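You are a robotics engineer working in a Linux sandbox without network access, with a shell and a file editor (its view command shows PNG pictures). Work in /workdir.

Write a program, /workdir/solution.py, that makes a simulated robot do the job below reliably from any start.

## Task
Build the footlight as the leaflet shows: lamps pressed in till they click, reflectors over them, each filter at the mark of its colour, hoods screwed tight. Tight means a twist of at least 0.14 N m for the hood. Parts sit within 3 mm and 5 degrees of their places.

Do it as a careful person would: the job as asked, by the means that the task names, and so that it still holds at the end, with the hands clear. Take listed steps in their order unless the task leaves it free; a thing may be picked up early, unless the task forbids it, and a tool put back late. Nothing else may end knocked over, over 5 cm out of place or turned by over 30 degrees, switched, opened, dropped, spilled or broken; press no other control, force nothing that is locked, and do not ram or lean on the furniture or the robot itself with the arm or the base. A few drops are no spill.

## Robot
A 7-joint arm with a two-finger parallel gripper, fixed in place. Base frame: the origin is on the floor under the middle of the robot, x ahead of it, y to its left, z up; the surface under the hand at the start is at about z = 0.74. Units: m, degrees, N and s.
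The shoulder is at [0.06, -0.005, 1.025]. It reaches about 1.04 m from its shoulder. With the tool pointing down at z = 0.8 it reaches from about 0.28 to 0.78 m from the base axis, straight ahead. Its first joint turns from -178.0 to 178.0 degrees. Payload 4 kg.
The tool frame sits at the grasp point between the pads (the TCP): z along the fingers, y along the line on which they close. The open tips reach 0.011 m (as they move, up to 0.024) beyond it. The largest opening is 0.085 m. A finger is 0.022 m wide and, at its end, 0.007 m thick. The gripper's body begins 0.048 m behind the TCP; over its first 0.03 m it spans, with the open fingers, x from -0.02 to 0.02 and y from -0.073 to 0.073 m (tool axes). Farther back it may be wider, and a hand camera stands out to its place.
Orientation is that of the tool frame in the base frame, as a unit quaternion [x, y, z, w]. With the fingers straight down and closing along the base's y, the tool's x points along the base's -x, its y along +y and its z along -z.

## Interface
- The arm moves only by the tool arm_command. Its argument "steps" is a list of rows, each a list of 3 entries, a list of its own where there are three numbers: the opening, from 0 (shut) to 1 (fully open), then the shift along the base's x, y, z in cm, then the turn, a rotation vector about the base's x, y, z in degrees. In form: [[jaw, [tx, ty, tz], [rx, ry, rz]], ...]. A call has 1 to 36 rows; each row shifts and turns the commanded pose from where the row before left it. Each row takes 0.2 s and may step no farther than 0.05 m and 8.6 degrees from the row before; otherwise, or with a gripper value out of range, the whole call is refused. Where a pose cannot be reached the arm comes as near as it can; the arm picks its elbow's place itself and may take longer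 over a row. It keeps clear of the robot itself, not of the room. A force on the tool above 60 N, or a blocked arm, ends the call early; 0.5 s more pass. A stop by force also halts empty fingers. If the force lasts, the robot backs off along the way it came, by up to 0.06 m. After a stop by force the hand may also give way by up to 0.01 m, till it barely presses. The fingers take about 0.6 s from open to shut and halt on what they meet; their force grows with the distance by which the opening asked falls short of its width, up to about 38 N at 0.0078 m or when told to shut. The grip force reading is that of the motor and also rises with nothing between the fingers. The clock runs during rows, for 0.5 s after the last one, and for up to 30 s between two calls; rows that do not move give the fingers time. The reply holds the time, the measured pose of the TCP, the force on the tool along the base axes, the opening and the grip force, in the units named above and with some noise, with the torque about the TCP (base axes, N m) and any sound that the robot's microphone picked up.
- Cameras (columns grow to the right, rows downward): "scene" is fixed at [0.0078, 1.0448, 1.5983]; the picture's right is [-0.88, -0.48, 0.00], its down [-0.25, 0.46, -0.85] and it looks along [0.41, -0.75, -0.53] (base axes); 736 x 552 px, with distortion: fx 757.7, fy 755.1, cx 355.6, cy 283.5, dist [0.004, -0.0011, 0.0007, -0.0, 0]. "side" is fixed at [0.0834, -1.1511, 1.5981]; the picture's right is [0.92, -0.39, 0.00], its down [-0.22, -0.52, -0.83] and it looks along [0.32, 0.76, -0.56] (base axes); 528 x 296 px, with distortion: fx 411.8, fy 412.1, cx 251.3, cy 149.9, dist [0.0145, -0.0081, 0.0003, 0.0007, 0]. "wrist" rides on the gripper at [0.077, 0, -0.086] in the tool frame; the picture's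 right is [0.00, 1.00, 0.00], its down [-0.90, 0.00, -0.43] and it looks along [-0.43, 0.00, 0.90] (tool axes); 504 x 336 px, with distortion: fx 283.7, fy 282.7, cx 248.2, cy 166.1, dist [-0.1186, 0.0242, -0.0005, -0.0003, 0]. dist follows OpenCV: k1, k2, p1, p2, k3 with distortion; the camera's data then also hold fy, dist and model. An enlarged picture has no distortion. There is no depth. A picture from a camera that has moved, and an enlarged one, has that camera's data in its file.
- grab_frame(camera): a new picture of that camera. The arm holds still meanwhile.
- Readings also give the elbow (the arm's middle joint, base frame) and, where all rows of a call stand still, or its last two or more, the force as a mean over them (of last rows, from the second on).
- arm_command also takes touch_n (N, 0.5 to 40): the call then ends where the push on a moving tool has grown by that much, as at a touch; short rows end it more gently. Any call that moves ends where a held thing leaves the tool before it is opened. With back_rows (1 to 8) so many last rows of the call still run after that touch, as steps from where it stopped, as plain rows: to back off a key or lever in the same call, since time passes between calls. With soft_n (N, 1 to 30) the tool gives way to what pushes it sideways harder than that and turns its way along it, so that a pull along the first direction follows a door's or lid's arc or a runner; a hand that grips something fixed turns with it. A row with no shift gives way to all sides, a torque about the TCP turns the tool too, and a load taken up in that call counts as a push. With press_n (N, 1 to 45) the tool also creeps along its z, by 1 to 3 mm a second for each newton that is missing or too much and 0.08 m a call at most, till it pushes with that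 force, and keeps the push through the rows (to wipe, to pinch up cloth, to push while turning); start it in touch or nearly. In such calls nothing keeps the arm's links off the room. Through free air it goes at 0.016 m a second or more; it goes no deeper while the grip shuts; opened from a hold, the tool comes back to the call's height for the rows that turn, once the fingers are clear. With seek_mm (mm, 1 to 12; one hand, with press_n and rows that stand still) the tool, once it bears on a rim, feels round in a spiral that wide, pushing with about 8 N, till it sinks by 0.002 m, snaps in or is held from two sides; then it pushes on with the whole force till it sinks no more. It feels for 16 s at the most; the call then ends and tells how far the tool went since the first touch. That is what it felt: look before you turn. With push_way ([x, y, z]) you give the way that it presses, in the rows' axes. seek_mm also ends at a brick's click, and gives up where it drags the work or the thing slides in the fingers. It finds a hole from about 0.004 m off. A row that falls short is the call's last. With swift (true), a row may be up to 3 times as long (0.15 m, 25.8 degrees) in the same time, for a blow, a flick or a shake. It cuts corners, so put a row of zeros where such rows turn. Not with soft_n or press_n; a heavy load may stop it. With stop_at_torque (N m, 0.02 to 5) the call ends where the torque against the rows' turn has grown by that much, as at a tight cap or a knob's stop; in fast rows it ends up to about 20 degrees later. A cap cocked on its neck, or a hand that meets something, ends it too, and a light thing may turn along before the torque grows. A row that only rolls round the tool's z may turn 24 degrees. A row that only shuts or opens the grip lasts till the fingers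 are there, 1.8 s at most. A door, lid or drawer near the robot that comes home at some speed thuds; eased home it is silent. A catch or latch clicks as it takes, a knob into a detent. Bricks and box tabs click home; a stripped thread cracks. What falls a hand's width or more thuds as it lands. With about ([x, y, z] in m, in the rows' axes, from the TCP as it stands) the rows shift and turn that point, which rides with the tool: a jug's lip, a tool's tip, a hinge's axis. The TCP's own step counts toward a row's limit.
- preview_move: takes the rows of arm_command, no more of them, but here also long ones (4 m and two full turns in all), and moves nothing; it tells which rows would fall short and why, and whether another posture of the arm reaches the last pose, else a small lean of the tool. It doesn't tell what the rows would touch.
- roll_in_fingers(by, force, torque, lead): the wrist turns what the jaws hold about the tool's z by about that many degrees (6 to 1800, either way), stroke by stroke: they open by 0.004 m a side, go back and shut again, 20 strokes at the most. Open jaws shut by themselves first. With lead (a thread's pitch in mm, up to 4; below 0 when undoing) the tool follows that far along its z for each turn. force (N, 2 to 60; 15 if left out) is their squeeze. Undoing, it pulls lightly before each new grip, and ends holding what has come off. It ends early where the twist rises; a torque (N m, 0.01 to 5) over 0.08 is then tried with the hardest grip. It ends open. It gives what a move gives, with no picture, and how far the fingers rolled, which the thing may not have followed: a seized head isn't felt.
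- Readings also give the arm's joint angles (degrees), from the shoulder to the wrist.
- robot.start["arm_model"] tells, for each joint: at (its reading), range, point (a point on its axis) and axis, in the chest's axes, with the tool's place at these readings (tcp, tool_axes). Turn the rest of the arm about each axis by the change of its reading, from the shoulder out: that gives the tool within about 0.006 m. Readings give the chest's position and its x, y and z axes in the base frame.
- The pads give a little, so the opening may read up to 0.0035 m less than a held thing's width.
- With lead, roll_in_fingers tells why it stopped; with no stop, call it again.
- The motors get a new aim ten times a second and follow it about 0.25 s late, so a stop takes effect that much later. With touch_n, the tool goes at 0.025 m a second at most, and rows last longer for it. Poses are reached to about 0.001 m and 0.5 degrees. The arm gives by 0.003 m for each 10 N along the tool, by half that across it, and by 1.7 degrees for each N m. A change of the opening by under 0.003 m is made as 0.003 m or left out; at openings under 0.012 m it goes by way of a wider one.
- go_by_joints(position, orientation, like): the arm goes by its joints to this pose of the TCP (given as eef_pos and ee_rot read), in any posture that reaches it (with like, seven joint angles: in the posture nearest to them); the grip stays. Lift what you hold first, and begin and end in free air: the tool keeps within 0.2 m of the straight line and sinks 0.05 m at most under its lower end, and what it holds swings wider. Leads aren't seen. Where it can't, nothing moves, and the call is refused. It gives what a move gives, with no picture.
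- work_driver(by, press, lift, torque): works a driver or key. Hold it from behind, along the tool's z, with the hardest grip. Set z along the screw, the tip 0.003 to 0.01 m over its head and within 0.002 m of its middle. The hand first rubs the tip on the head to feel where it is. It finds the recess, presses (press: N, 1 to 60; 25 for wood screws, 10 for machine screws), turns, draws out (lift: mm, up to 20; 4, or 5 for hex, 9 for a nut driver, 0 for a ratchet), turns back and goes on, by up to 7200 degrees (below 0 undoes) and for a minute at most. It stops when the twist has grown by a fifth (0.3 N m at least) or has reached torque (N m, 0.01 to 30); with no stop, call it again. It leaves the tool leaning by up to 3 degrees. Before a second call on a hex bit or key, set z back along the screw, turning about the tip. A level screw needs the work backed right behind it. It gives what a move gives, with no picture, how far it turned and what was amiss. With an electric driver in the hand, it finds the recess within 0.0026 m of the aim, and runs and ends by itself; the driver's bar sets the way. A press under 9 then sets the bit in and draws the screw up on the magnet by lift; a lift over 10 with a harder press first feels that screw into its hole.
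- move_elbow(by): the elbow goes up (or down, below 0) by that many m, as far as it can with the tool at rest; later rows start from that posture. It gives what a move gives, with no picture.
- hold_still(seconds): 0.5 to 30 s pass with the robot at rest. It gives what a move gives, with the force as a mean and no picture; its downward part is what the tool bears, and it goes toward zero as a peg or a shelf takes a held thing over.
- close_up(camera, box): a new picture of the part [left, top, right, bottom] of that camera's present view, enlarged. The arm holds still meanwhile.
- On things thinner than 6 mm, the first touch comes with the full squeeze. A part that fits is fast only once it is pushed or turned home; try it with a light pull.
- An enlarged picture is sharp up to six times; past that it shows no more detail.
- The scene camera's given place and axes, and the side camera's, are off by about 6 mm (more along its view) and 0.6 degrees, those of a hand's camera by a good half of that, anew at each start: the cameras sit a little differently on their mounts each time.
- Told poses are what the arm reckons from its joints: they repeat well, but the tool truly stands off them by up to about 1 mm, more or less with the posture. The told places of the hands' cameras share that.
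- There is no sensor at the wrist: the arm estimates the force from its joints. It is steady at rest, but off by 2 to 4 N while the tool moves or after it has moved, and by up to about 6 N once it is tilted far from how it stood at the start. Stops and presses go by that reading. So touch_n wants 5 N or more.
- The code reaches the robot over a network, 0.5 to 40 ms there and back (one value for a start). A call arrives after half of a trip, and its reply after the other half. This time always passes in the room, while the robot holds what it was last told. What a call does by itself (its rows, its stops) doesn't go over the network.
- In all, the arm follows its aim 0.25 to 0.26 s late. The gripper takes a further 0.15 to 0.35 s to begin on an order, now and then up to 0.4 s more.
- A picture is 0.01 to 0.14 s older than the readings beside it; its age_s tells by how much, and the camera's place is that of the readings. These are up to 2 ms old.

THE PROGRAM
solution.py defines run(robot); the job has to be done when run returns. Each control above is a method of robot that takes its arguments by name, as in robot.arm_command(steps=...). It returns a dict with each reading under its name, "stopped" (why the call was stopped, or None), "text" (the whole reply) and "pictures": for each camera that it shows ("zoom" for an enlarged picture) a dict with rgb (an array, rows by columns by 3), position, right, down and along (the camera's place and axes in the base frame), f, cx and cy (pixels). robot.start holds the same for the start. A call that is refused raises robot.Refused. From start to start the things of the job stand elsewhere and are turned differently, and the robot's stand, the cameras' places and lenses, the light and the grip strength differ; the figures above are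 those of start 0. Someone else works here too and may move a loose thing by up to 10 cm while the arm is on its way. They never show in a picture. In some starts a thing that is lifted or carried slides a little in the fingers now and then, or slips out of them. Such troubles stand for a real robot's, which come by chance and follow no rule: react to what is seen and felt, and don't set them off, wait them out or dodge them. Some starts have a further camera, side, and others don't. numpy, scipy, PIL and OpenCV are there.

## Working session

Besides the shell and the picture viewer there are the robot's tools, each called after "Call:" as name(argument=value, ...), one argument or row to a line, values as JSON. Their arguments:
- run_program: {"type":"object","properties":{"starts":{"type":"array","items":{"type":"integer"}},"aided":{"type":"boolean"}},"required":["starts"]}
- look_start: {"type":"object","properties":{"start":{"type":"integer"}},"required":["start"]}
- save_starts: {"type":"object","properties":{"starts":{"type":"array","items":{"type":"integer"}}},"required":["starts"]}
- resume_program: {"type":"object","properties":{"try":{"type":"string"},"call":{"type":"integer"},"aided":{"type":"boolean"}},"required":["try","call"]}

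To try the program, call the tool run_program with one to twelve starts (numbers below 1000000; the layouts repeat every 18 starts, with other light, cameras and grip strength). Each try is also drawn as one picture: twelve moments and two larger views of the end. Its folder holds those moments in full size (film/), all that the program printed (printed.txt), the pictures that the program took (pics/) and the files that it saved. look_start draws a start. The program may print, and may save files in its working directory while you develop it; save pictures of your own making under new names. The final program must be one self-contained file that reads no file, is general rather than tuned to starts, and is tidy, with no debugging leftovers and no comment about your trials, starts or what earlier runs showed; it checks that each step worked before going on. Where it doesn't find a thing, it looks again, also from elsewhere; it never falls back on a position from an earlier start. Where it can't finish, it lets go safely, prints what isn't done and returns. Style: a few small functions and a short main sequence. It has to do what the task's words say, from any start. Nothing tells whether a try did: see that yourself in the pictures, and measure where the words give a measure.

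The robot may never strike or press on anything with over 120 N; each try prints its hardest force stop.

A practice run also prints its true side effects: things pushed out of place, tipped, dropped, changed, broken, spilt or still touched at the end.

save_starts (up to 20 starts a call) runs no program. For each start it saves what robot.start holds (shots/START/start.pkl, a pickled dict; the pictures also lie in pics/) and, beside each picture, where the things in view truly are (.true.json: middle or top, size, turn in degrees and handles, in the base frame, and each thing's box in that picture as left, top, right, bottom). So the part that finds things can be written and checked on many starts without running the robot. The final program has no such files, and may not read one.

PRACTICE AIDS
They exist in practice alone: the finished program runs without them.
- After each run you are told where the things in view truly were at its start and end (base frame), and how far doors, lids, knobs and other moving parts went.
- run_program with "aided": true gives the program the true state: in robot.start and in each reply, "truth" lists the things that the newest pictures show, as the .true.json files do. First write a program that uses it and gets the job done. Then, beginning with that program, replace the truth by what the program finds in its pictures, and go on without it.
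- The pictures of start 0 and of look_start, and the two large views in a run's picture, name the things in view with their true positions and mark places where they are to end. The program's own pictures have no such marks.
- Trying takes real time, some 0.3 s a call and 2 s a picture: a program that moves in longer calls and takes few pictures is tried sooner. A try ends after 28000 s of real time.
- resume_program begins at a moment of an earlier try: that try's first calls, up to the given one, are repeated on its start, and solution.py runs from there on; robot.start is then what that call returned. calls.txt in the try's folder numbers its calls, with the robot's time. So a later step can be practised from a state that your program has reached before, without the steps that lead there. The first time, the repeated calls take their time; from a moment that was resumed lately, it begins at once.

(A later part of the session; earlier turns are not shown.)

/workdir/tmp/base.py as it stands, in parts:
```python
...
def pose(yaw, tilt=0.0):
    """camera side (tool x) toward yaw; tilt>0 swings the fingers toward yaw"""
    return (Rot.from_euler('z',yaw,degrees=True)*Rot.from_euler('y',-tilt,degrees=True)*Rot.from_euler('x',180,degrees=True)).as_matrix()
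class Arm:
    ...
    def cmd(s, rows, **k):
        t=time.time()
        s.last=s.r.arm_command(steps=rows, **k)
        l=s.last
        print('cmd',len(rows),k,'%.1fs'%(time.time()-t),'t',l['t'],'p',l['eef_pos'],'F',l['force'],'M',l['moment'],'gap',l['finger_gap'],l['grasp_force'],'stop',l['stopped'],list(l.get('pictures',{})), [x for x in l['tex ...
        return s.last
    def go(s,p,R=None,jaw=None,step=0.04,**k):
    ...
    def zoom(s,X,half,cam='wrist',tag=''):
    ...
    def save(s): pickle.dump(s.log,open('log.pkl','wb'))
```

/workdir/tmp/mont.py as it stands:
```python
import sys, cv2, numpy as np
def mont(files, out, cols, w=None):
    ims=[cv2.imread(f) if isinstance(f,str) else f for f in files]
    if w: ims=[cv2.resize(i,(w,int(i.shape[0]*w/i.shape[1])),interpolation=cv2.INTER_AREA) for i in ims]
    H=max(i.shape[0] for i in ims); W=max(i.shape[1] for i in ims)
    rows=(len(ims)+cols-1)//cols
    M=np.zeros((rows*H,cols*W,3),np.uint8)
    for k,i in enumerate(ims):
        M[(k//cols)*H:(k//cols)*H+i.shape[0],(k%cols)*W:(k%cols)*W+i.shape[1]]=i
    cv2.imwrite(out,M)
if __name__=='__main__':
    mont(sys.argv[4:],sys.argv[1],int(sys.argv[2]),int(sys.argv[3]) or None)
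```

View /workdir/tmp/a.png

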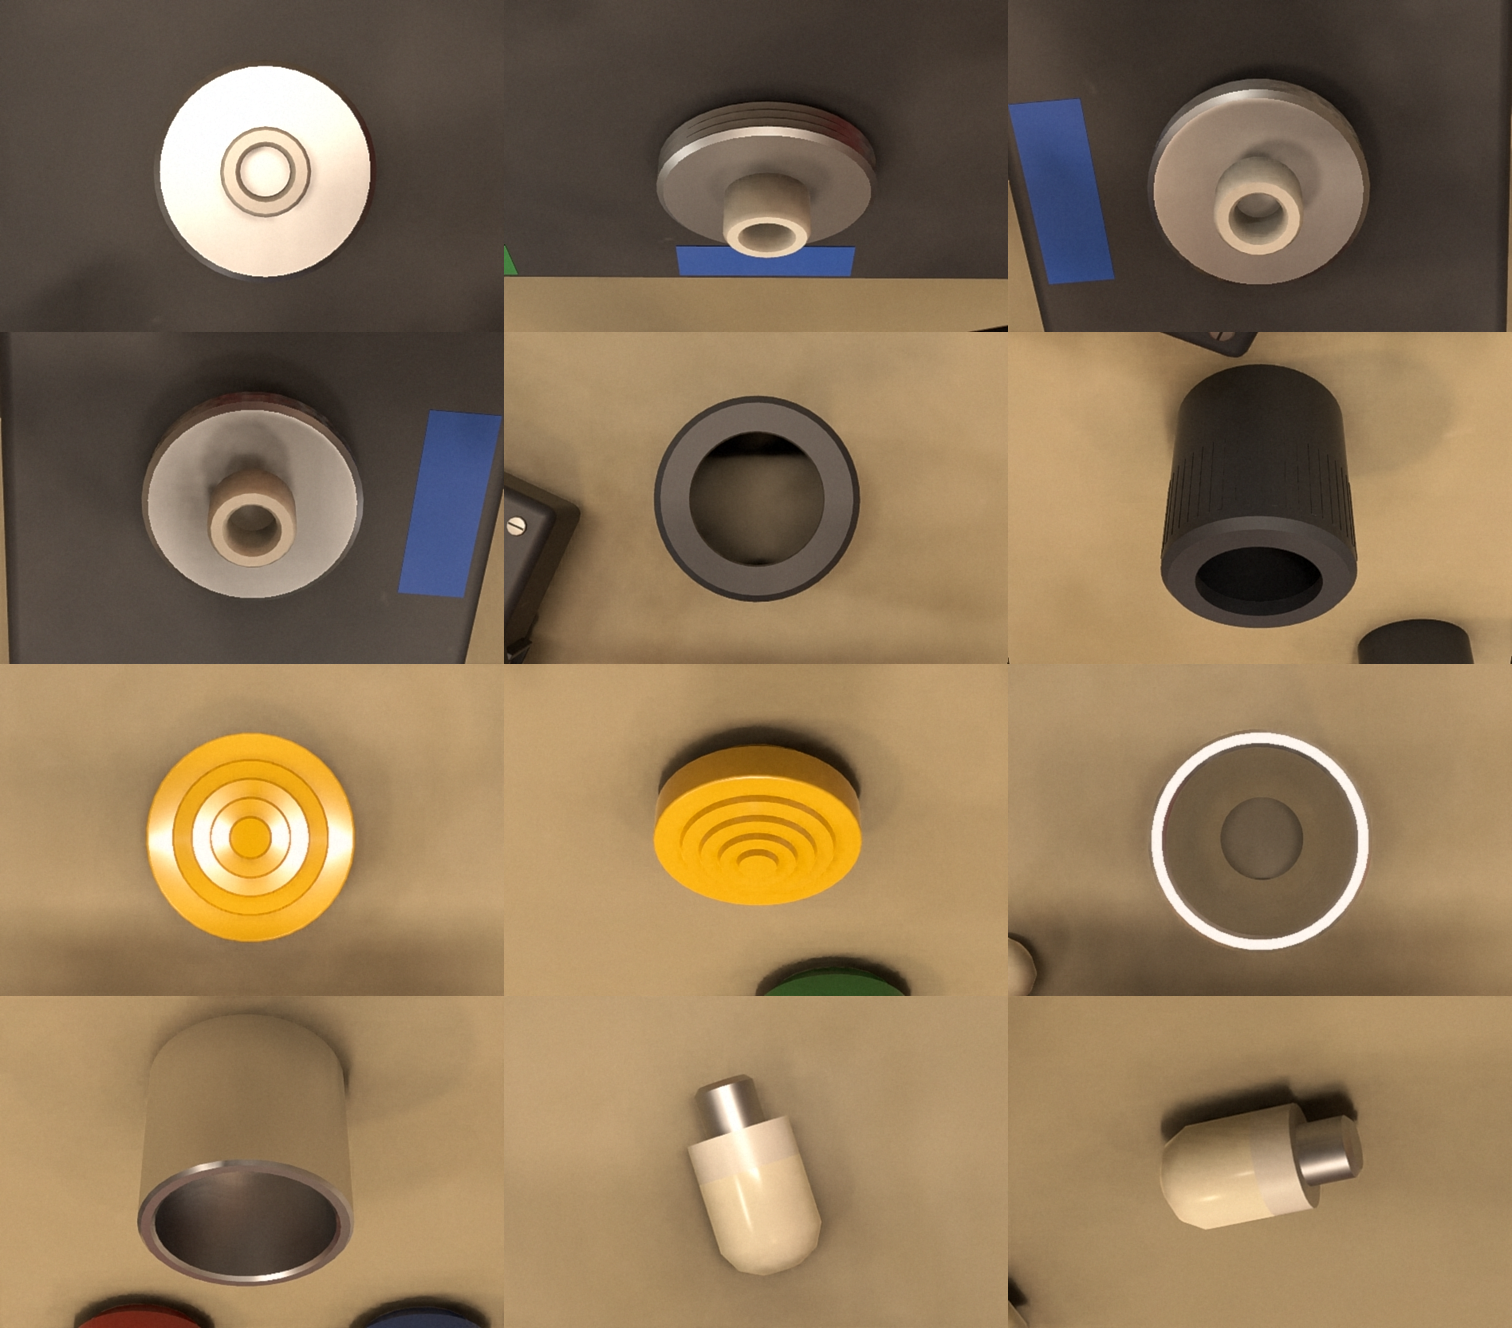

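```bash
cd /workdir; cat > tmp/meas.py <<'EOF'
import pickle,sys,cv2,numpy as np
from scipy.optimize import least_squares
from scipy.ndimage import map_coordinates, gaussian_filter
from scipy.spatial.transform import Rotation as Rot
np.set_printoptions(precision=4, suppress=True, linewidth=160)
def cam(l,c):
    A=np.array([l['right'],l['down'],l['along']]).T
    return l['position']+l['R']@c[:3], A@Rot.from_rotvec(c[3:6]).as_matrix()
def proj(l,c,P):
    o,A=cam(l,c); v=(P-o)@A
    return v[...,:2]/v[...,2:]*l['f']+[l['cx'],l['cy']]
def circ(X,r,a): return X+r*np.stack([np.cos(a),np.sin(a),0*a],-1)
def ellipse_pts(l,cx,cy,ax,ay,w=5,arc=(0,360),sign=0):
    g=gaussian_filter(l['rgb'].astype(float).mean(2),0.8)
    a=np.radians(np.linspace(*arc,90))
    P=np.stack([cx+ax*np.cos(a),cy+ay*np.sin(a)],1)
    for it in range(3):
        n=np.stack([ay*np.cos(a),ax*np.sin(a)],1); n/=np.linalg.norm(n,axis=1)[:,None]
        s=np.arange(-w,w+.01,.25)
        Q=P[:,None]+s[None,:,None]*n[:,None]
        v=np.gradient(map_coordinates(g,[Q[...,1],Q[...,0]],order=3),axis=1)
        v=v*sign if sign else abs(v)
        P2=Q[np.arange(len(a)),v.argmax(1)]
    return P2
L=pickle.load(open('runs/003_start0/log.pkl','rb'))
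# (picture, feature, rough ellipse, arc, sign)
F=[(1,'boss',(265,171,105,105,4,(0,360),-1)),(3,'boss',(251,190,105,94,4,(-10,190),-1)),(4,'boss',(253,172,104,94,4,(-30,210),-1)),
(1,'hole',(265,172,29,29,3,(0,360),1)),(2,'hole',(263,237,29,15,3,(0,360),1)),(3,'hole',(250,218,29,26,3,(0,360),1)),(4,'hole',(253,198,29,26,3,(0,360),1)),
(5,'hood',(253,167,68,68,4,(0,360),1)),(6,'hood',(251,248,63,35,4,(0,360),1)),
(9,'refl',(252,176,99,100,3,(0,360),1)),(10,'refl',(245,227,92,53,3,(0,360),1))]
obs=[(i,n,ellipse_pts(L[i],*e)) for i,n,e in F]
names=['boss','hole','hood','refl']
x0=np.r_[np.zeros(6),[0.431,-0.097,0.785,0.0225],[0.431,-0.097,0.797,0.006],[0.427,-0.306,0.801,0.018],[0.685,0.153,0.78,0.019]]
def res(x):
    out=[x[:3]/0.003*0.00002,x[3:6]/0.006*0.00002]
    for i,n,P in obs:
        l=L[i]; o,A=cam(l,x[:6]); k=6+4*names.index(n); X=x[k:k+3]; r=x[k+3]
        if n=='hole': X=np.r_[x[6:8],X[2]]
        d=np.c_[(P-[l['cx'],l['cy']])/l['f'],np.ones(len(P))]@A.T
        Q=o+d*((X[2]-o[2])/d[:,2])[:,None]
        out.append(np.linalg.norm(Q-X,axis=1)-r)
    return np.concatenate(out)
s=least_squares(res,x0,loss='soft_l1',f_scale=0.0002,x_scale=0.001)
x=s.x
print('cam',x[:3]*1000,np.degrees(x[3:6])); print(x[6:].reshape(4,4)); print(np.std(res(x))*1000)
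for i,n,P in obs:
    l=L[i]; o,A=cam(l,x[:6]); k=6+4*names.index(n); X=x[k:k+3]
    if n=='hole': X=np.r_[x[6:8],X[2]]
    d=np.c_[(P-[l['cx'],l['cy']])/l['f'],np.ones(len(P))]@A.T
    Q=o+d*((X[2]-o[2])/d[:,2])[:,None]
    f=least_squares(lambda y:np.linalg.norm(Q[:,:2]-y[:2],axis=1)-y[2],np.r_[X[:2],x[k+3]],loss='soft_l1',f_scale=1e-4,x_scale=1e-3)
    print(i,n,(f.x[:2]-X[:2])*1000,f.x[2]*1000,np.median(abs(f.fun))*1000)
# profile pictures: the near meridian of oblique views, and radial scans of the top views
pickle.dump(x,open('tmp/cal0.pkl','wb'))
def rect(l,O,U,V,ur,vr,sc=10):
    u=np.arange(ur[0],ur[1],1/sc)/1000; v=np.arange(vr[1],vr[0],-1/sc)/1000
    P=O+u[None,:,None]*U+v[:,None,None]*V
    q=proj(l,x[:6],P).astype(np.float32)
    return cv2.remap(l['rgb'][:,:,::-1].copy(),q[...,0],q[...,1],cv2.INTER_CUBIC)
def radial(l,X,z):
    r=np.arange(0,30,0.05); a=np.linspace(0,6.28,90)
    P=np.stack([circ(np.r_[X[:2],z],q/1000,a) for q in r]); q=proj(l,x[:6],P)
    v=map_coordinates(l['rgb'].astype(float).mean(2),[q[...,1],q[...,0]],order=1).mean(1)
    g=np.gradient(v); 
    return [(round(r[k],2),round(g[k],1)) for k in range(1,len(r)-1) if abs(g[k])>0.5 and abs(g[k])>=abs(g[max(0,k-4):k+5]).max()]
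print('socket@top',radial(L[1],x[6:8],x[12])); print('socket@boss',radial(L[1],x[6:8],x[8]))
print('hood',radial(L[5],x[14:16],x[16])); print('refl top',radial(L[9],x[18:20],x[20])); print('refl bottom',radial(L[9],x[18:20],0.743))
EOF
python3 tmp/meas.py 2>&1 | sed 's/np.float64//g'
```

```text
cam [-86.3179  -0.5603 181.4802] [ 1.2766  5.3166 -8.5077]
[[ 0.4321 -0.0975  0.7779  0.0005]
 [ 0.2988 -0.2163  0.7796  0.0005]
 [ 0.4289 -0.3085  0.77    0.0018]
 [ 0.6872  0.1504  0.7568  0.0021]]
0.08945360449186503
1 boss [-0.5174  0.002 ] 0.05184595704417531 7.781411248535821e-05
3 boss [-0.3028 -0.3194] 0.12233710578151219 0.0003519503487705214
4 boss [0.3268 0.353 ] 0.10205365848476608 0.0003401897867785238
1 hole [-0.4779  0.1755] 0.07114605243737566 0.00021797007814541137
2 hole [-0.1497 -0.4965] 0.03794950608557093 0.001755632537437565
3 hole [-0.0346  0.5049] 0.02615511385316013 0.00025429099628811424
4 hole [ 0.2079 -0.4617] 0.030901686919576107 0.000442054679486152
5 hood [0.1407 0.0146] 1.8145845954233386 0.004164707390867206
6 hood [-0.1496 -0.0182] 1.8575475907155516 0.0596948246432402
9 refl [-0.1276 -0.0112] 2.1525074557779464 0.0023158208101350507
10 refl [ 0.1395 -0.0001] 2.076618950045972 0.06455778157413986
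socket@top [((0.3), (12.3)), ((0.75), (-10.0))]
socket@boss [((0.6), (-4.5))]
hood [((0.55), (-1.0)), ((1.35), (-3.7)), ((1.9), (13.6)), ((2.9), (13.8)), ((4.3), (-3.0)), ((4.65), (-5.8)), ((5.0), (-2.6)), ((5.35), (-2.4)), ((5.6), (-1.8)), ((5.9), (-1.7)), ((6.25), (-1.4)), ((6.65), (-2.6)), ((7.0), (-3.9)), ((7.65), (-1.8)), ((7.95), (-2.5)), ((8.35), (-0.8))]
refl top [((0.95), (5.8)), ((1.25), (-0.9)), ((2.05), (30.0)), ((2.45), (-23.6)), ((3.5), (-2.0)), ((3.8), (-5.6)), ((4.75), (-1.7)), ((5.1), (-1.7)), ((5.5), (-5.1)), ((6.0), (-3.8)), ((6.3), (-2.3))]
refl bottom [((0.35), (2.5)), ((2.4), (10.7)), ((3.35), (1.1)), ((4.55), (4.1)), ((4.9), (-6.0)), ((5.55), (-2.3)), ((6.2), (-3.9)), ((6.65), (-1.6)), ((7.1), (-1.6)), ((7.65), (-3.4)), ((8.25), (-1.9)), ((8.5), (-1.3)), ((8.85), (-2.3)), ((9.25), (-1.5)), ((9.55), (-1.3)), ((10.2), (-2.5)), ((10.55), (-2.1)), ((10.8), (-1.5)), ((11.2), (-0.8)), ((11.6), (-1.7))]
```

```bash
cd /workdir; sed -i 's|out.append(np.linalg.norm(Q-X,axis=1)-r)|out.append((np.linalg.norm(Q-X,axis=1)-r)*0.2/np.linalg.norm(X-o))|' tmp/meas.py; sed -i 's|out=\[x\[:3\]/0.003\*0.00002,x\[3:6\]/0.006\*0.00002\]|out=[x[:3]/0.003*0.0002,x[3:6]/0.006*0.0002,(x[[12,16,20]]-[0.7967,0.8007,0.78])*3]|' tmp/meas.py;  python3 tmp/meas.py 2>&1 | sed 's/np.float64//g'
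```

```text
cam [ 8.1053 -5.2027 -5.744 ] [-1.2869  1.5013 -2.3262]
[[ 0.43   -0.0993  0.7878  0.0225]
 [ 0.0068 -0.0291  0.7967  0.0062]
 [ 0.4275 -0.3057  0.8016  0.0187]
 [ 0.6842  0.153   0.7763  0.02  ]]
0.5200353520845428
1 boss [-0.1472 -0.2502] 22.572621457587434 0.015443613937862755
3 boss [-0.0122  0.3126] 22.576760143652077 0.037591467979887494
4 boss [0.1548 0.2377] 22.551115400693366 0.04584242366188242
1 hole [ 0.1552 -0.095 ] 6.16122922395222 0.01788023415378844
2 hole [ 0.0818 -0.6067] 6.224842278639318 0.10195289588616797
3 hole [-0.3619 -0.0448] 6.192071954960051 0.03273680207175689
4 hole [0.285  0.7235] 6.064407701924742 0.07041731721455163
5 hood [0.2275 0.0027] 18.577637227959006 0.026084308951578733
6 hood [-0.3124 -0.1148] 18.816653870013052 0.1892870414164985
9 refl [-0.2561 -0.0042] 20.19729715139172 0.025213596008717698
10 refl [ 0.6937 -0.2283] 19.482501422536664 0.18582475137218607
socket@top [((4.25), (-1.2)), ((4.95), (-9.3)), ((6.15), (9.7)), ((8.6), (-9.4)), ((9.35), (11.8)), ((10.15), (0.5)), ((21.45), (-13.4)), ((21.7), (-13.5)), ((22.6), (-0.6))]
socket@boss [((4.35), (-1.5)), ((5.3), (-9.4)), ((6.15), (7.0)), ((8.7), (-4.7)), ((9.1), (-5.5)), ((10.0), (6.5)), ((22.75), (-11.8)), ((23.7), (-0.9)), ((24.1), (0.7))]
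hood [((18.5), (4.3)), ((26.5), (-3.6)), ((28.25), (5.5))]
refl top [((7.7), (-0.7)), ((8.15), (1.2)), ((8.85), (1.3)), ((19.15), (-0.5)), ((20.1), (10.9)), ((22.25), (-9.5))]
refl bottom [((8.85), (0.5)), ((10.75), (0.7)), ((22.0), (4.2)), ((23.0), (1.9)), ((23.6), (1.9)), ((24.4), (-1.5)), ((24.9), (1.4)), ((25.65), (-1.5)), ((26.0), (-1.5)), ((26.3), (-1.4)), ((27.35), (-3.2))]
```

```bash
cd /workdir; cat > tmp/kin.py <<'EOF'
class Chain:
    def __init__(self, start):
        m = start["arm_model"]
        chest, axes = np.array(start["chest position"]), np.array(start["chest axes"])
        self.zero, self.range = np.radians(m["at"]), np.radians(m["range"])
        self.points = chest + np.array(m["point"]) @ axes
        self.axes = np.array(m["axis"]) @ axes
        self.tcp, self.tool = chest + np.array(m["tcp"]) @ axes, (np.array(m["tool_axes"]) @ axes).T
    def forward(self, q):
        R, t, points, axes = np.eye(3), np.zeros(3), [], []
        for point, axis, turn in zip(self.points, self.axes, Rot.from_rotvec(self.axes * (q - self.zero)[:, None]).as_matrix()):
            points.append(R @ point + t); axes.append(R @ axis)
            t, R = t + R @ (point - turn @ point), R @ turn
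        p = R @ self.tcp + t
        return p, R @ self.tool, np.vstack([np.cross(axes, p - np.array(points)).T, np.transpose(axes)])
    def solve(self, p, R, seed=None):
        low, high = self.range.T + np.radians([[4], [-4]])
        if seed is None:
            w = p - 0.31 * R[:, 2] - self.points[1]
            az = np.arctan2(w[1], w[0]); roll = (np.arctan2(R[0, 1], -R[1, 1]) - az + np.pi) % (2 * np.pi) - np.pi
            seed = np.array([az, 0.5, 0, 1.5, 0, 1.1, roll])
        q = np.clip(seed, low, high)
        for k in range(40):
            at, axes, J = self.forward(q)
            err = np.r_[p - at, Rot.from_matrix(R @ axes.T).as_rotvec()]
            if k > 8 and np.abs(err).max() < 1e-3: return q
            inv = J.T @ np.linalg.inv(J @ J.T + 1e-4 * np.eye(6))
            want = -0.3 * q * [0, 0, 1, 0, 0.2, 0, 0] * (k < 20)
            step = inv @ err + want - inv @ J @ want
            q = np.clip(q + step / max(1, np.abs(step).max() / 0.4), low, high)
EOF
cat >> tmp/base.py <<'EOF'
def jump(a,p,R):
    q=a.chain.solve(np.array(p,float),R); t=time.time(); t0=a.last['t']
    a.last=a.r.go_by_joints(position=list(map(float,p)),orientation=Rot.from_matrix(R).as_quat().tolist(),like=np.degrees(q).tolist())
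    print('jump %.1fs sim %.1f'%(time.time()-t,a.last['t']-t0),np.degrees(q).round(0),a.last['joint angles'],(a.p-p)*1000,Rot.from_matrix(R@a.R.T).as_rotvec(degrees=True),[x for x in a.last['text'].split('\n') if x.split(':')[0] not in a.last])
def still(a,s=0.5):
    a.last=a.r.hold_still(seconds=s); print('  still',a.p,a.last['ee_rot'],a.last['mean force'])
def aimj(a,X,dist,yaw,tilt):
    R=pose(yaw,tilt); jump(a,np.array(X)-R@(np.array([0.077,0,-0.086])+np.array([-0.43,0,0.9])*dist),R); still(a,1)
EOF
cat tmp/base.py tmp/kin.py > solution.py; cat >> solution.py <<'EOF'
def run(robot):
    a=Arm(robot); a.chain=Chain(robot.start)
    jump(a,[0.45,-0.1,1.0],pose(0)); still(a); still(a)
    a.go([0.5,0.0,0.95],pose(20)); still(a); still(a)
    for d in ([0,0,0],[0.03,0,0],[0.03,0,0],[0,0.05,0],[0,0,-0.05],[-0.06,-0.05,0.05]):
        a.cmd([[1,d,[0,0,0]]]); still(a)
    for yaw in (120-90,120,120-180):
        jump(a,[0.45,0.1,1.0],pose(yaw)); a.zoom(a.p+[0,0,0.1],0.14,'scene','hand')
    S=np.array([0.431,-0.097,0.79])
    for yaw in (-135,-45,45,135):
        jump(a,S+[0,0,0.06],pose(yaw)); still(a,1); a.zoom(S,0.033,tag='cal')
    for yaw in (120,0,-120):
        jump(a,S+[0,0,0.2],pose(yaw)); still(a,1); a.zoom(S,0.033,tag='cal')
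    for yaw,tilt in [(-90,25),(90,25),(90,-25),(-90,-25),(0,-20)]:
        aimj(a,S,0.2,yaw,tilt); a.zoom(S,0.033,tag='cal')
    a.go(a.p+[0,0,0.08])
    for name,X,half in [('hood',[0.427,-0.306,0.77],0.05),('yellow',[0.665,-0.075,0.75],0.035),('refl',[0.685,0.153,0.76],0.035),('lamp',[0.474,0.235,0.748],0.025)]:
        for yaw,tilt in [(0,15),(90,-20),(-90,-20)]:
            aimj(a,X,0.25,yaw,tilt); a.zoom(X,half,tag=name)
        a.go(a.p+[0,0,0.08])
    jump(a,[0.55,0.1,0.9],pose(0))
    for jaw in (0,0.2,0.55):
        a.go([0.55,0.1,0.78],jaw=jaw); still(a)
        a.go([0.55,0.1,0.75],step=0.002,touch_n=6); print(a.last['text'][:0]); still(a); 
        a.cmd([[jaw,[0,0,0],[0,0,0]]]); a.cmd([[jaw,[0,0,0.5],[0,0,0]]])
    a.go([0.55,0.1,0.9])
    a.save()
EOF
```

```text
(no output)
```

Call:
run_program(
  starts=[0],
)

```text
start 0: the program ran to its end; ended at 232 s after 121 calls; force stops 0; side effects: none; picture: runs/004_start0/film.png
truly, at the start (base frame, m): footlight housing middle [0.448, -0.061, 0.768], turned -115.0 degrees; reflector middle [0.657, 0.344, 0.76], turned 107.0 degrees; red filter middle [0.652, 0.042, 0.75], turned 114.0 degrees; reflector middle [0.685, 0.153, 0.76], turned -77.0 degrees; green filter middle [0.686, -0.161, 0.75], turned -70.0 degrees; reflector middle [0.768, 0.395, 0.76], turned 27.0 degrees; blue filter middle [0.736, 0.04, 0.75], turned -80.0 degrees; reflector middle [0.733, 0.266, 0.76], turned 59.0 degrees; yellow filter middle [0.665, -0.075, 0.75], turned -41.0 degrees; lamp middle [0.42, 0.265, 0.748], turned 90.0 degrees; hood middle [0.427, -0.306, 0.77], turned -136.0 degrees; lamp middle [0.423, 0.19, 0.748], turned 107.0 degrees; hood middle [0.504, -0.46, 0.77], turned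 55.0 degrees; lamp middle [0.474, 0.235, 0.748], turned -162.0 degrees; hood middle [0.683, -0.249, 0.77], turned -129.0 degrees; lamp middle [0.649, 0.218, 0.748], turned -48.0 degrees
truly, at the end (base frame, m): footlight housing middle [0.448, -0.061, 0.768], turned -115.0 degrees; reflector middle [0.657, 0.344, 0.76], turned 107.0 degrees; red filter middle [0.652, 0.042, 0.75], turned 114.0 degrees; reflector middle [0.685, 0.153, 0.76], turned -77.0 degrees; green filter middle [0.686, -0.161, 0.75], turned -70.0 degrees; reflector middle [0.768, 0.395, 0.76], turned 27.0 degrees; blue filter middle [0.736, 0.04, 0.75], turned -80.0 degrees; reflector middle [0.733, 0.266, 0.76], turned 59.0 degrees; yellow filter middle [0.665, -0.075, 0.75], turned -41.0 degrees; lamp middle [0.42, 0.265, 0.748], turned 90.0 degrees; hood middle [0.427, -0.306, 0.77], turned -136.0 degrees; lamp middle [0.423, 0.19, 0.748], turned 107.0 degrees; hood middle [0.504, -0.46, 0.77], turned 55.0 degrees; lamp middle [0.474, 0.235, 0.748], turned -162.0 degrees; hood middle [0.683, -0.249, 0.77], turned -129.0 degrees; lamp middle [0.649, 0.218, 0.748], turned -48.0 degrees
md 3 {} 1.5s t 212.9 p [0.5551, 0.0962, 0.8024] F [-6.1, -9.6, 42.1] M [-0.02, 0.47, 0.14] gap 0.0 30.0 stop None [] []
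  still [0.5551 0.0963 0.8024] [1.0, 0.0, 0.002, 0.005] [-6.06, -9.47, 42.09]
cmd 27 {'touch_n': 6} 1.1s t 215.2 p [0.5548, 0.097, 0.8024] F [-1.6, -1.8, 6.9] M [0.15, 0.32, 0.02] gap 0.0 30.1 stop stopped in row 4: the force on the tool changed by as much as was asked; the commanded pose now lies on the row's line, as far along as the tool got [] []

  still [0.5548 0.097  0.8025] [1.0, 0.001, 0.002, 0.005] [-1.65, -1.91, 6.66]
cmd 1 {} 0.6s t 216.9 p [0.5548, 0.097, 0.8025] F [-1.7, -2.0, 6.4] M [0.18, 0.29, 0.02] gap 0.0 29.9 stop None [] []
cmd 1 {} 0.6s t 217.6 p [0.5554, 0.0963, 0.8066] F [1.7, -1.9, 0.5] M [0.17, 0.3, 0.0] gap 0.0 30.0 stop None [] []
cmd 1 {} 1.1s t 218.8 p [0.5549, 0.0941, 0.7905] F [2.5, -11.3, 19.5] M [0.09, 0.26, 0.17] gap 0.0229 11.7 stop None [] []
  still [0.5549 0.0941 0.7905] [1.0, -0.001, 0.006, 0.01] [3.21, -11.01, 18.47]
cmd 21 {'touch_n': 6} 0.9s t 221.0 p [0.5558, 0.0966, 0.7926] F [0.9, 0.5, 2.8] M [0.02, 0.08, -0.11] gap 0.0187 11.0 stop stopped in row 3: the force on the tool changed by as much as was asked; the commanded pose now lies on the row's line, as far along as the tool got [] []

  still [0.556  0.0966 0.7927] [1.0, -0.002, 0.009, 0.011] [0.67, 1.0, 6.05]
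cmd 1 {} 0.5s t 222.8 p [0.556, 0.0966, 0.7927] F [1.0, 1.3, 5.7] M [0.17, 0.08, -0.07] gap 0.0187 0.3 stop None [] []
cmd 1 {} 0.6s t 223.5 p [0.5553, 0.0964, 0.7954] F [1.6, 2.5, 0.0] M [0.15, 0.15, -0.08] gap 0.0176 0.1 stop None [] []
cmd 1 {} 0.9s t 224.7 p [0.5508, 0.0979, 0.7824] F [2.9, -0.5, 5.9] M [0.03, 0.27, -0.03] gap 0.0499 1.0 stop None [] []
  still [0.5508 0.0977 0.7819] [1.0, -0.002, 0.006, 0.009] [2.31, -1.0, 5.88]
cmd 16 {'touch_n': 6} 1.6s t 228.0 p [0.5514, 0.0964, 0.7721] F [0.9, -1.5, 4.4] M [0.01, 0.14, 0.04] gap 0.0519 1.3 stop stopped in row 9: the force on the tool changed by as much as was asked; the commanded pose now lies on the row's line, as far along as the tool got [] []

  still [0.5514 0.0966 0.7725] [1.0, -0.004, 0.008, 0.012] [1.36, -2.37, 4.71]
cmd 1 {} 0.5s t 229.7 p [0.5514, 0.0967, 0.7725] F [1.4, -2.5, 4.8] M [-0.01, 0.15, 0.03] gap 0.0519 2.0 stop None [] []
cmd 1 {} 0.8s t 230.4 p [0.5511, 0.0985, 0.7775] F [3.1, -0.9, 3.6] M [0.1, 0.29, -0.04] gap 0.0513 0.8 stop None [] []
cmd 4 {} 0.8s t 231.9 p [0.5483, 0.1, 0.8984] F [0.0, -1.8, -0.2] M [0.05, 0.09, 0.02] gap 0.0473 0.1 stop None [] []
```

```bash
cd /workdir; head -62 runs/004_start0/printed.txt | cut -c1-260 | sed 's/gap.*//' ; python3 - <<'EOF'
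import pickle,sys,cv2
sys.path.insert(0,'tmp')
from mont import mont
L=pickle.load(open('runs/004_start0/log.pkl','rb'))
mont([l['rgb'][:,:,::-1] for l in L[:3]],'tmp/a.png',3,600)
mont([l['rgb'][:,:,::-1] for l in L[3:]],'tmp/b.png',6,252)
EOF
```

```text
jump 4.0s sim 8.5 [-15.  15.  -0.  97.   0.  67.  15.] [-13.3, 15.6, 1.6, 96.9, -0.5, 67.8, 14.8] [-0.4 -0.1 -0.1] [-0.1146 -0.3438  0.2292] []
  still [ 0.4496 -0.1001  1.    ] [1.0, -0.003, -0.003, -0.001] [1.12, -0.25, -0.97]
  still [ 0.4496 -0.1001  0.9999] [1.0, -0.003, -0.003, -0.001] [1.1, -0.27, -0.92]
cmd 4 {} 0.9s t 12.6 p [0.5004, -0.0003, 0.95] F [0.9, -2.2, -0.1] M [0.25, 0.07, 0.0] 
  still [ 0.5005 -0.0003  0.95  ] [0.984, 0.178, 0.003, -0.002] [0.93, -2.38, -0.19]
  still [ 0.5005 -0.0003  0.95  ] [0.984, 0.178, 0.003, -0.002] [0.95, -2.41, -0.17]
cmd 1 {} 0.4s t 15.4 p [0.5005, -0.0003, 0.95] F [1.0, -2.4, -0.2] M [0.27, 0.08, 0.01] 
  still [ 0.5005 -0.0003  0.95  ] [0.984, 0.178, 0.003, -0.002] [0.94, -2.43, -0.18]
cmd 1 {} 0.4s t 17.1 p [0.5005, -0.0003, 0.95] F [0.8, -2.4, -0.1] M [0.28, 0.05, 0.01] 
  still [ 0.5005 -0.0003  0.95  ] [0.984, 0.178, 0.003, -0.002] [0.95, -2.42, -0.19]
cmd 1 {} 0.7s t 19.6 p [0.5004, -0.0002, 0.9498] F [1.7, -0.5, -0.5] M [-0.01, 0.21, -0.02] 
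  still [ 0.5005 -0.0003  0.95  ] [0.984, 0.177, 0.003, -0.002] [1.67, -0.51, -0.53]
cmd 1 {} 0.4s t 21.3 p [0.5015, 0.0005, 0.9499] F [2.0, -0.7, 0.3] M [0.02, 0.24, -0.06] 
  still [0.5014 0.0004 0.95  ] [0.984, 0.177, 0.003, -0.002] [1.98, -0.72, 0.44]
cmd 1 {} 0.3s t 23.0 p [0.5014, 0.0004, 0.95] F [2.0, -0.7, 0.4] M [0.02, 0.25, -0.07] 
  still [0.5014 0.0005 0.95  ] [0.984, 0.178, 0.003, -0.002] [2.01, -0.7, 0.41]
cmd 1 {} 0.3s t 24.7 p [0.5004, -0.0001, 0.9501] F [2.1, -0.4, 0.5] M [0.0, 0.3, -0.04] 
  still [ 0.5005 -0.      0.95  ] [0.984, 0.177, 0.003, -0.002] [2.24, -0.45, 0.44]
jump 0.8s sim 1.7 [14. 16. -0. 97.  0. 67. 16.] [13.8, 15.3, -0.6, 97.3, 0.1, 67.2, 15.3] [-0.6  0.7  0.4] [-0.0593  0.2213  0.3438] []
jump 2.2s sim 5.2 [ 14.  15.  -0.  97.   0.  67. 106.] [13.8, 15.3, -0.5, 97.3, 0.1, 67.2, 105.5] [-0.2 -0.2  0.3] [-0.1412  0.2138  0.2572] []
jump 4.1s sim 9.8 [ 14.  16.  -0.  97.   0.  67. -74.] [15.9, 15.3, 2.4, 97.3, -0.8, 67.3, -73.4] [-0.4 -0.1  0.1] [-0.0992  0.0573  0.1006] []
jump 1.4s sim 3.1 [ -15.   26.   -0.  115.    0.   39. -120.] [-15.6, 26.0, -0.8, 114.8, 0.4, 39.2, -120.3] [-0.8 -0.1 -0.3] [-0.1059 -0.0439 -0.178 ] []
  still [ 0.4304 -0.0968  0.8499] [-0.384, 0.923, 0.0, 0.0] [2.13, -0.79, 2.23]
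jump 2.3s sim 5.3 [-15.  26.  -0. 115.   0.  39. -30.] [-14.9, 26.1, -0.2, 114.6, 0.3, 39.5, -30.5] [-0.4  0.3 -0. ] [ 0.062  -0.1497  0.0282] []
  still [ 0.4307 -0.0966  0.85  ] [0.924, -0.384, -0.001, 0.001] [1.92, -0.28, 0.18]
jump 2.4s sim 5.2 [-15.  26.  -0. 115.   0.  39.  60.] [-15.3, 26.1, -0.7, 114.7, 0.5, 39.3, 59.2] [ 0.4  0.3 -0. ] [-0.     -0.      0.0776] []
  still [ 0.4313 -0.0966  0.85  ] [0.924, 0.382, 0.0, 0.0] [2.26, -0.3, 0.64]
jump 2.3s sim 5.2 [-15.  26.  -0. 115.   0.  39. 150.] [-16.7, 26.0, -2.6, 114.8, 2.0, 39.1, 148.0] [-0.1 -0.1  0.1] [ 0.0439  0.1059 -0.0776] []
  still [ 0.4309 -0.0971  0.85  ] [0.383, 0.924, 0.0, 0.001] [1.86, -1.14, -0.01]
jump 0.9s sim 2.0 [-15.  14.  -0. 102.   0.  65. 135.] [-15.2, 13.5, -0.5, 101.7, 0.2, 64.6, 134.6] [0.  0.1 0.8] [0.1145 0.1984 0.1006] []
  still [ 0.4307 -0.0969  0.9901] [0.5, 0.866, 0.0, 0.001] [1.66, -1.08, -1.05]
jump 2.8s sim 6.8 [-15.  14.  -0. 102.   0.  65.  15.] [-13.8, 13.7, 1.3, 101.5, -0.3, 65.0, 15.1] [-0.3  0.2  0. ] [-0.     -0.2292  0.1146] []
  still [ 0.4307 -0.0968  0.9901] [1.0, 0.0, -0.002, 0.0] [0.46, -1.25, -0.99]
jump 3.2s sim 6.8 [ -15.   14.   -0.  102.    0.   65. -105.] [-14.7, 13.6, 0.2, 101.7, 0.0, 64.8, -105.2] [-0.3  0.4  0.3] [ 0.      0.     -0.0015] []
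  still [ 0.4306 -0.0967  0.9904] [-0.5, 0.866, 0.0, 0.0] [-0.55, -1.48, 0.03]
jump 1.1s sim 2.2 [  15.   25.    6.  116.   31.   47. -122.] [15.6, 25.3, 7.7, 116.2, 30.1, 46.7, -121.0] [-0.3     0.0307  0.0035] [-0.0127  0.0175  0.0791] []
  still [ 0.4309 -0.0652  0.8792] [-0.689, 0.691, -0.153, -0.152] [0.61, -0.64, 0.95]
jump 6.7s sim 13.6 [-38.  33.  -4. 101. -21.  62. 137.] [-39.2, 33.1, -5.9, 101.2, -20.0, 61.9, 135.7] [0.2    0.0693 0.5035] [-0.2422 -0.0791 -0.0175] []
  still [ 0.4311 -0.1285  0.8794] [0.69, 0.69, 0.154, -0.155] [1.41, -0.63, 0.08]
jump 2.4s sim 4.8 [ 17.  27.   6. 116.  30.  47.  56.] [16.7, 26.6, 6.0, 115.8, 30.5, 47.2, 55.9] [ 0.1     0.1171 -0.1894] [ 0.084  -0.044   0.1758] []
  still [ 0.4311 -0.0491  0.8711] [0.69, 0.69, -0.154, 0.153] [0.72, -2.02, 0.93]
jump 2.8s sim 5.6 [-40.  35.  -4. 100. -20.  62. -42.] [-38.7, 34.4, -2.9, 100.1, -20.8, 62.3, -41.5] [-0.5     0.1829 -0.1894] [ 0.0918 -0.0966  0.0616] []
  still [ 0.4305 -0.1446  0.8711] [0.691, -0.69, -0.153, -0.152] [1.96, -0.49, 1.24]
jump 1.6s sim 3.3 [-10.  40.   1.  85.   3.  74.   9.] [-10.4, 40.1, 0.4, 85.1, 3.5, 74.8, 9.2] [ 0.4929  0.4    -0.5529] [ 0.0199 -0.2816  0.1129] []
  still [ 0.4718 -0.0968  0.8746] [0.984, -0.002, -0.176, 0.0] [-0.51, -0.91, 0.26]
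cmd 2 {} 0.5s t 125.3 p [0.4716, -0.0966, 0.9558] F [2.2, -1.6, -1.1] M [0.12, 0.18, -0.1] 
jump 1.5s sim 3.1 [-50.  24.  -4. 105. -14.  41.  57.] [-50.9, 24.1, -4.3, 105.0, -13.8, 41.6, 56.7] [-0.6849  0.      0.1423] [-0.     -0.1816 -0.    ] []
  still [ 0.4201 -0.3056  0.9123] [0.992, 0.0, 0.13, 0.0] [0.43, -0.43, 0.09]
jump 1.4s sim 2.7 [-14.  24.   6. 113.  26.  40.  90.] [-14.4, 24.0, 5.9, 112.4, 26.2, 39.9, 90.2] [ 0.3    -0.0014  0.1143] [-0.0497 -0.2816 -0.1972] []
  still [ 0.4271 -0.2298  0.8906] [0.696, 0.697, -0.123, 0.122] [0.62, -0.92, 1.64]
jump 3.4s sim 7.0 [-54.  49.  -2.  63. -11.  84. -35.] [-53.0, 49.3, 0.4, 62.8, -12.0, 84.3, -34.0] [-0.4     0.0014  0.0143] [ 0.1296 -0.2018  0.2113] []
  still [ 0.4266 -0.3821  0.8903] [-0.695, 0.698, 0.123, 0.121] [1.71, -0.28, 1.13]
cmd 2 {} 0.5s t 143.6 p [0.4272, -0.3819, 0.9706] F [2.0, -2.2, 1.0] M [0.21, 0.22, 0.14] 
jump 1.6s sim 3.3 [-9. 38. -1. 84. -2. 43. 10.] [-8.9, 37.9, -1.0, 83.9, -2.2, 43.8, 9.7] [ 0.1151  0.8    -0.0577] [ 0.015  -0.2952 -0.1136] []
  still [ 0.6586 -0.0747  0.892 ] [0.992, 0.0, 0.128, -0.001] [1.01, -1.29, -0.17]
jump 1.8s sim 4.0 [12. 51.  4. 63. 18. 70. 74.] [11.7, 51.0, 4.1, 63.1, 17.4, 70.2, 74.3] [-0.3    -0.1014 -0.0857] [-0.2094 -0.0376  0.2535] []
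  still [0.6647 0.0009 0.8701] [0.698, 0.695, -0.122, 0.121] [0.44, -1.57, 0.53]
jump 3.4s sim 7.6 [-24.  58.  -3.  49. -16.  82. -64.] [-23.7, 57.7, -1.7, 48.8, -17.2, 81.9, -63.3] [-0.3     0.3014 -0.0857] [ 0.0497  0.122  -0.2253] []
  still [ 0.6647 -0.1511  0.8699] [0.698, -0.695, -0.122, -0.123] [1.93, -0.3, 1.89]
cmd 2 {} 0.4s t 164.0 p [0.6649, -0.1506, 0.95] F [1.2, -0.6, 0.2] M [0.0, 0.28, 0.12] 
jump 1.5s sim 3.3 [ 16.  41.   1.  75.   4.  49. -18.] [16.2, 41.3, 0.9, 75.3, 4.5, 49.0, -18.0] [-0.0849  0.1    -0.3577] [ 0.015   0.0605 -0.1137] []
  still [0.6786 0.1528 0.9017] [0.991, 0.0, 0.131, -0.001] [0.91, -2.14, 0.0]
```

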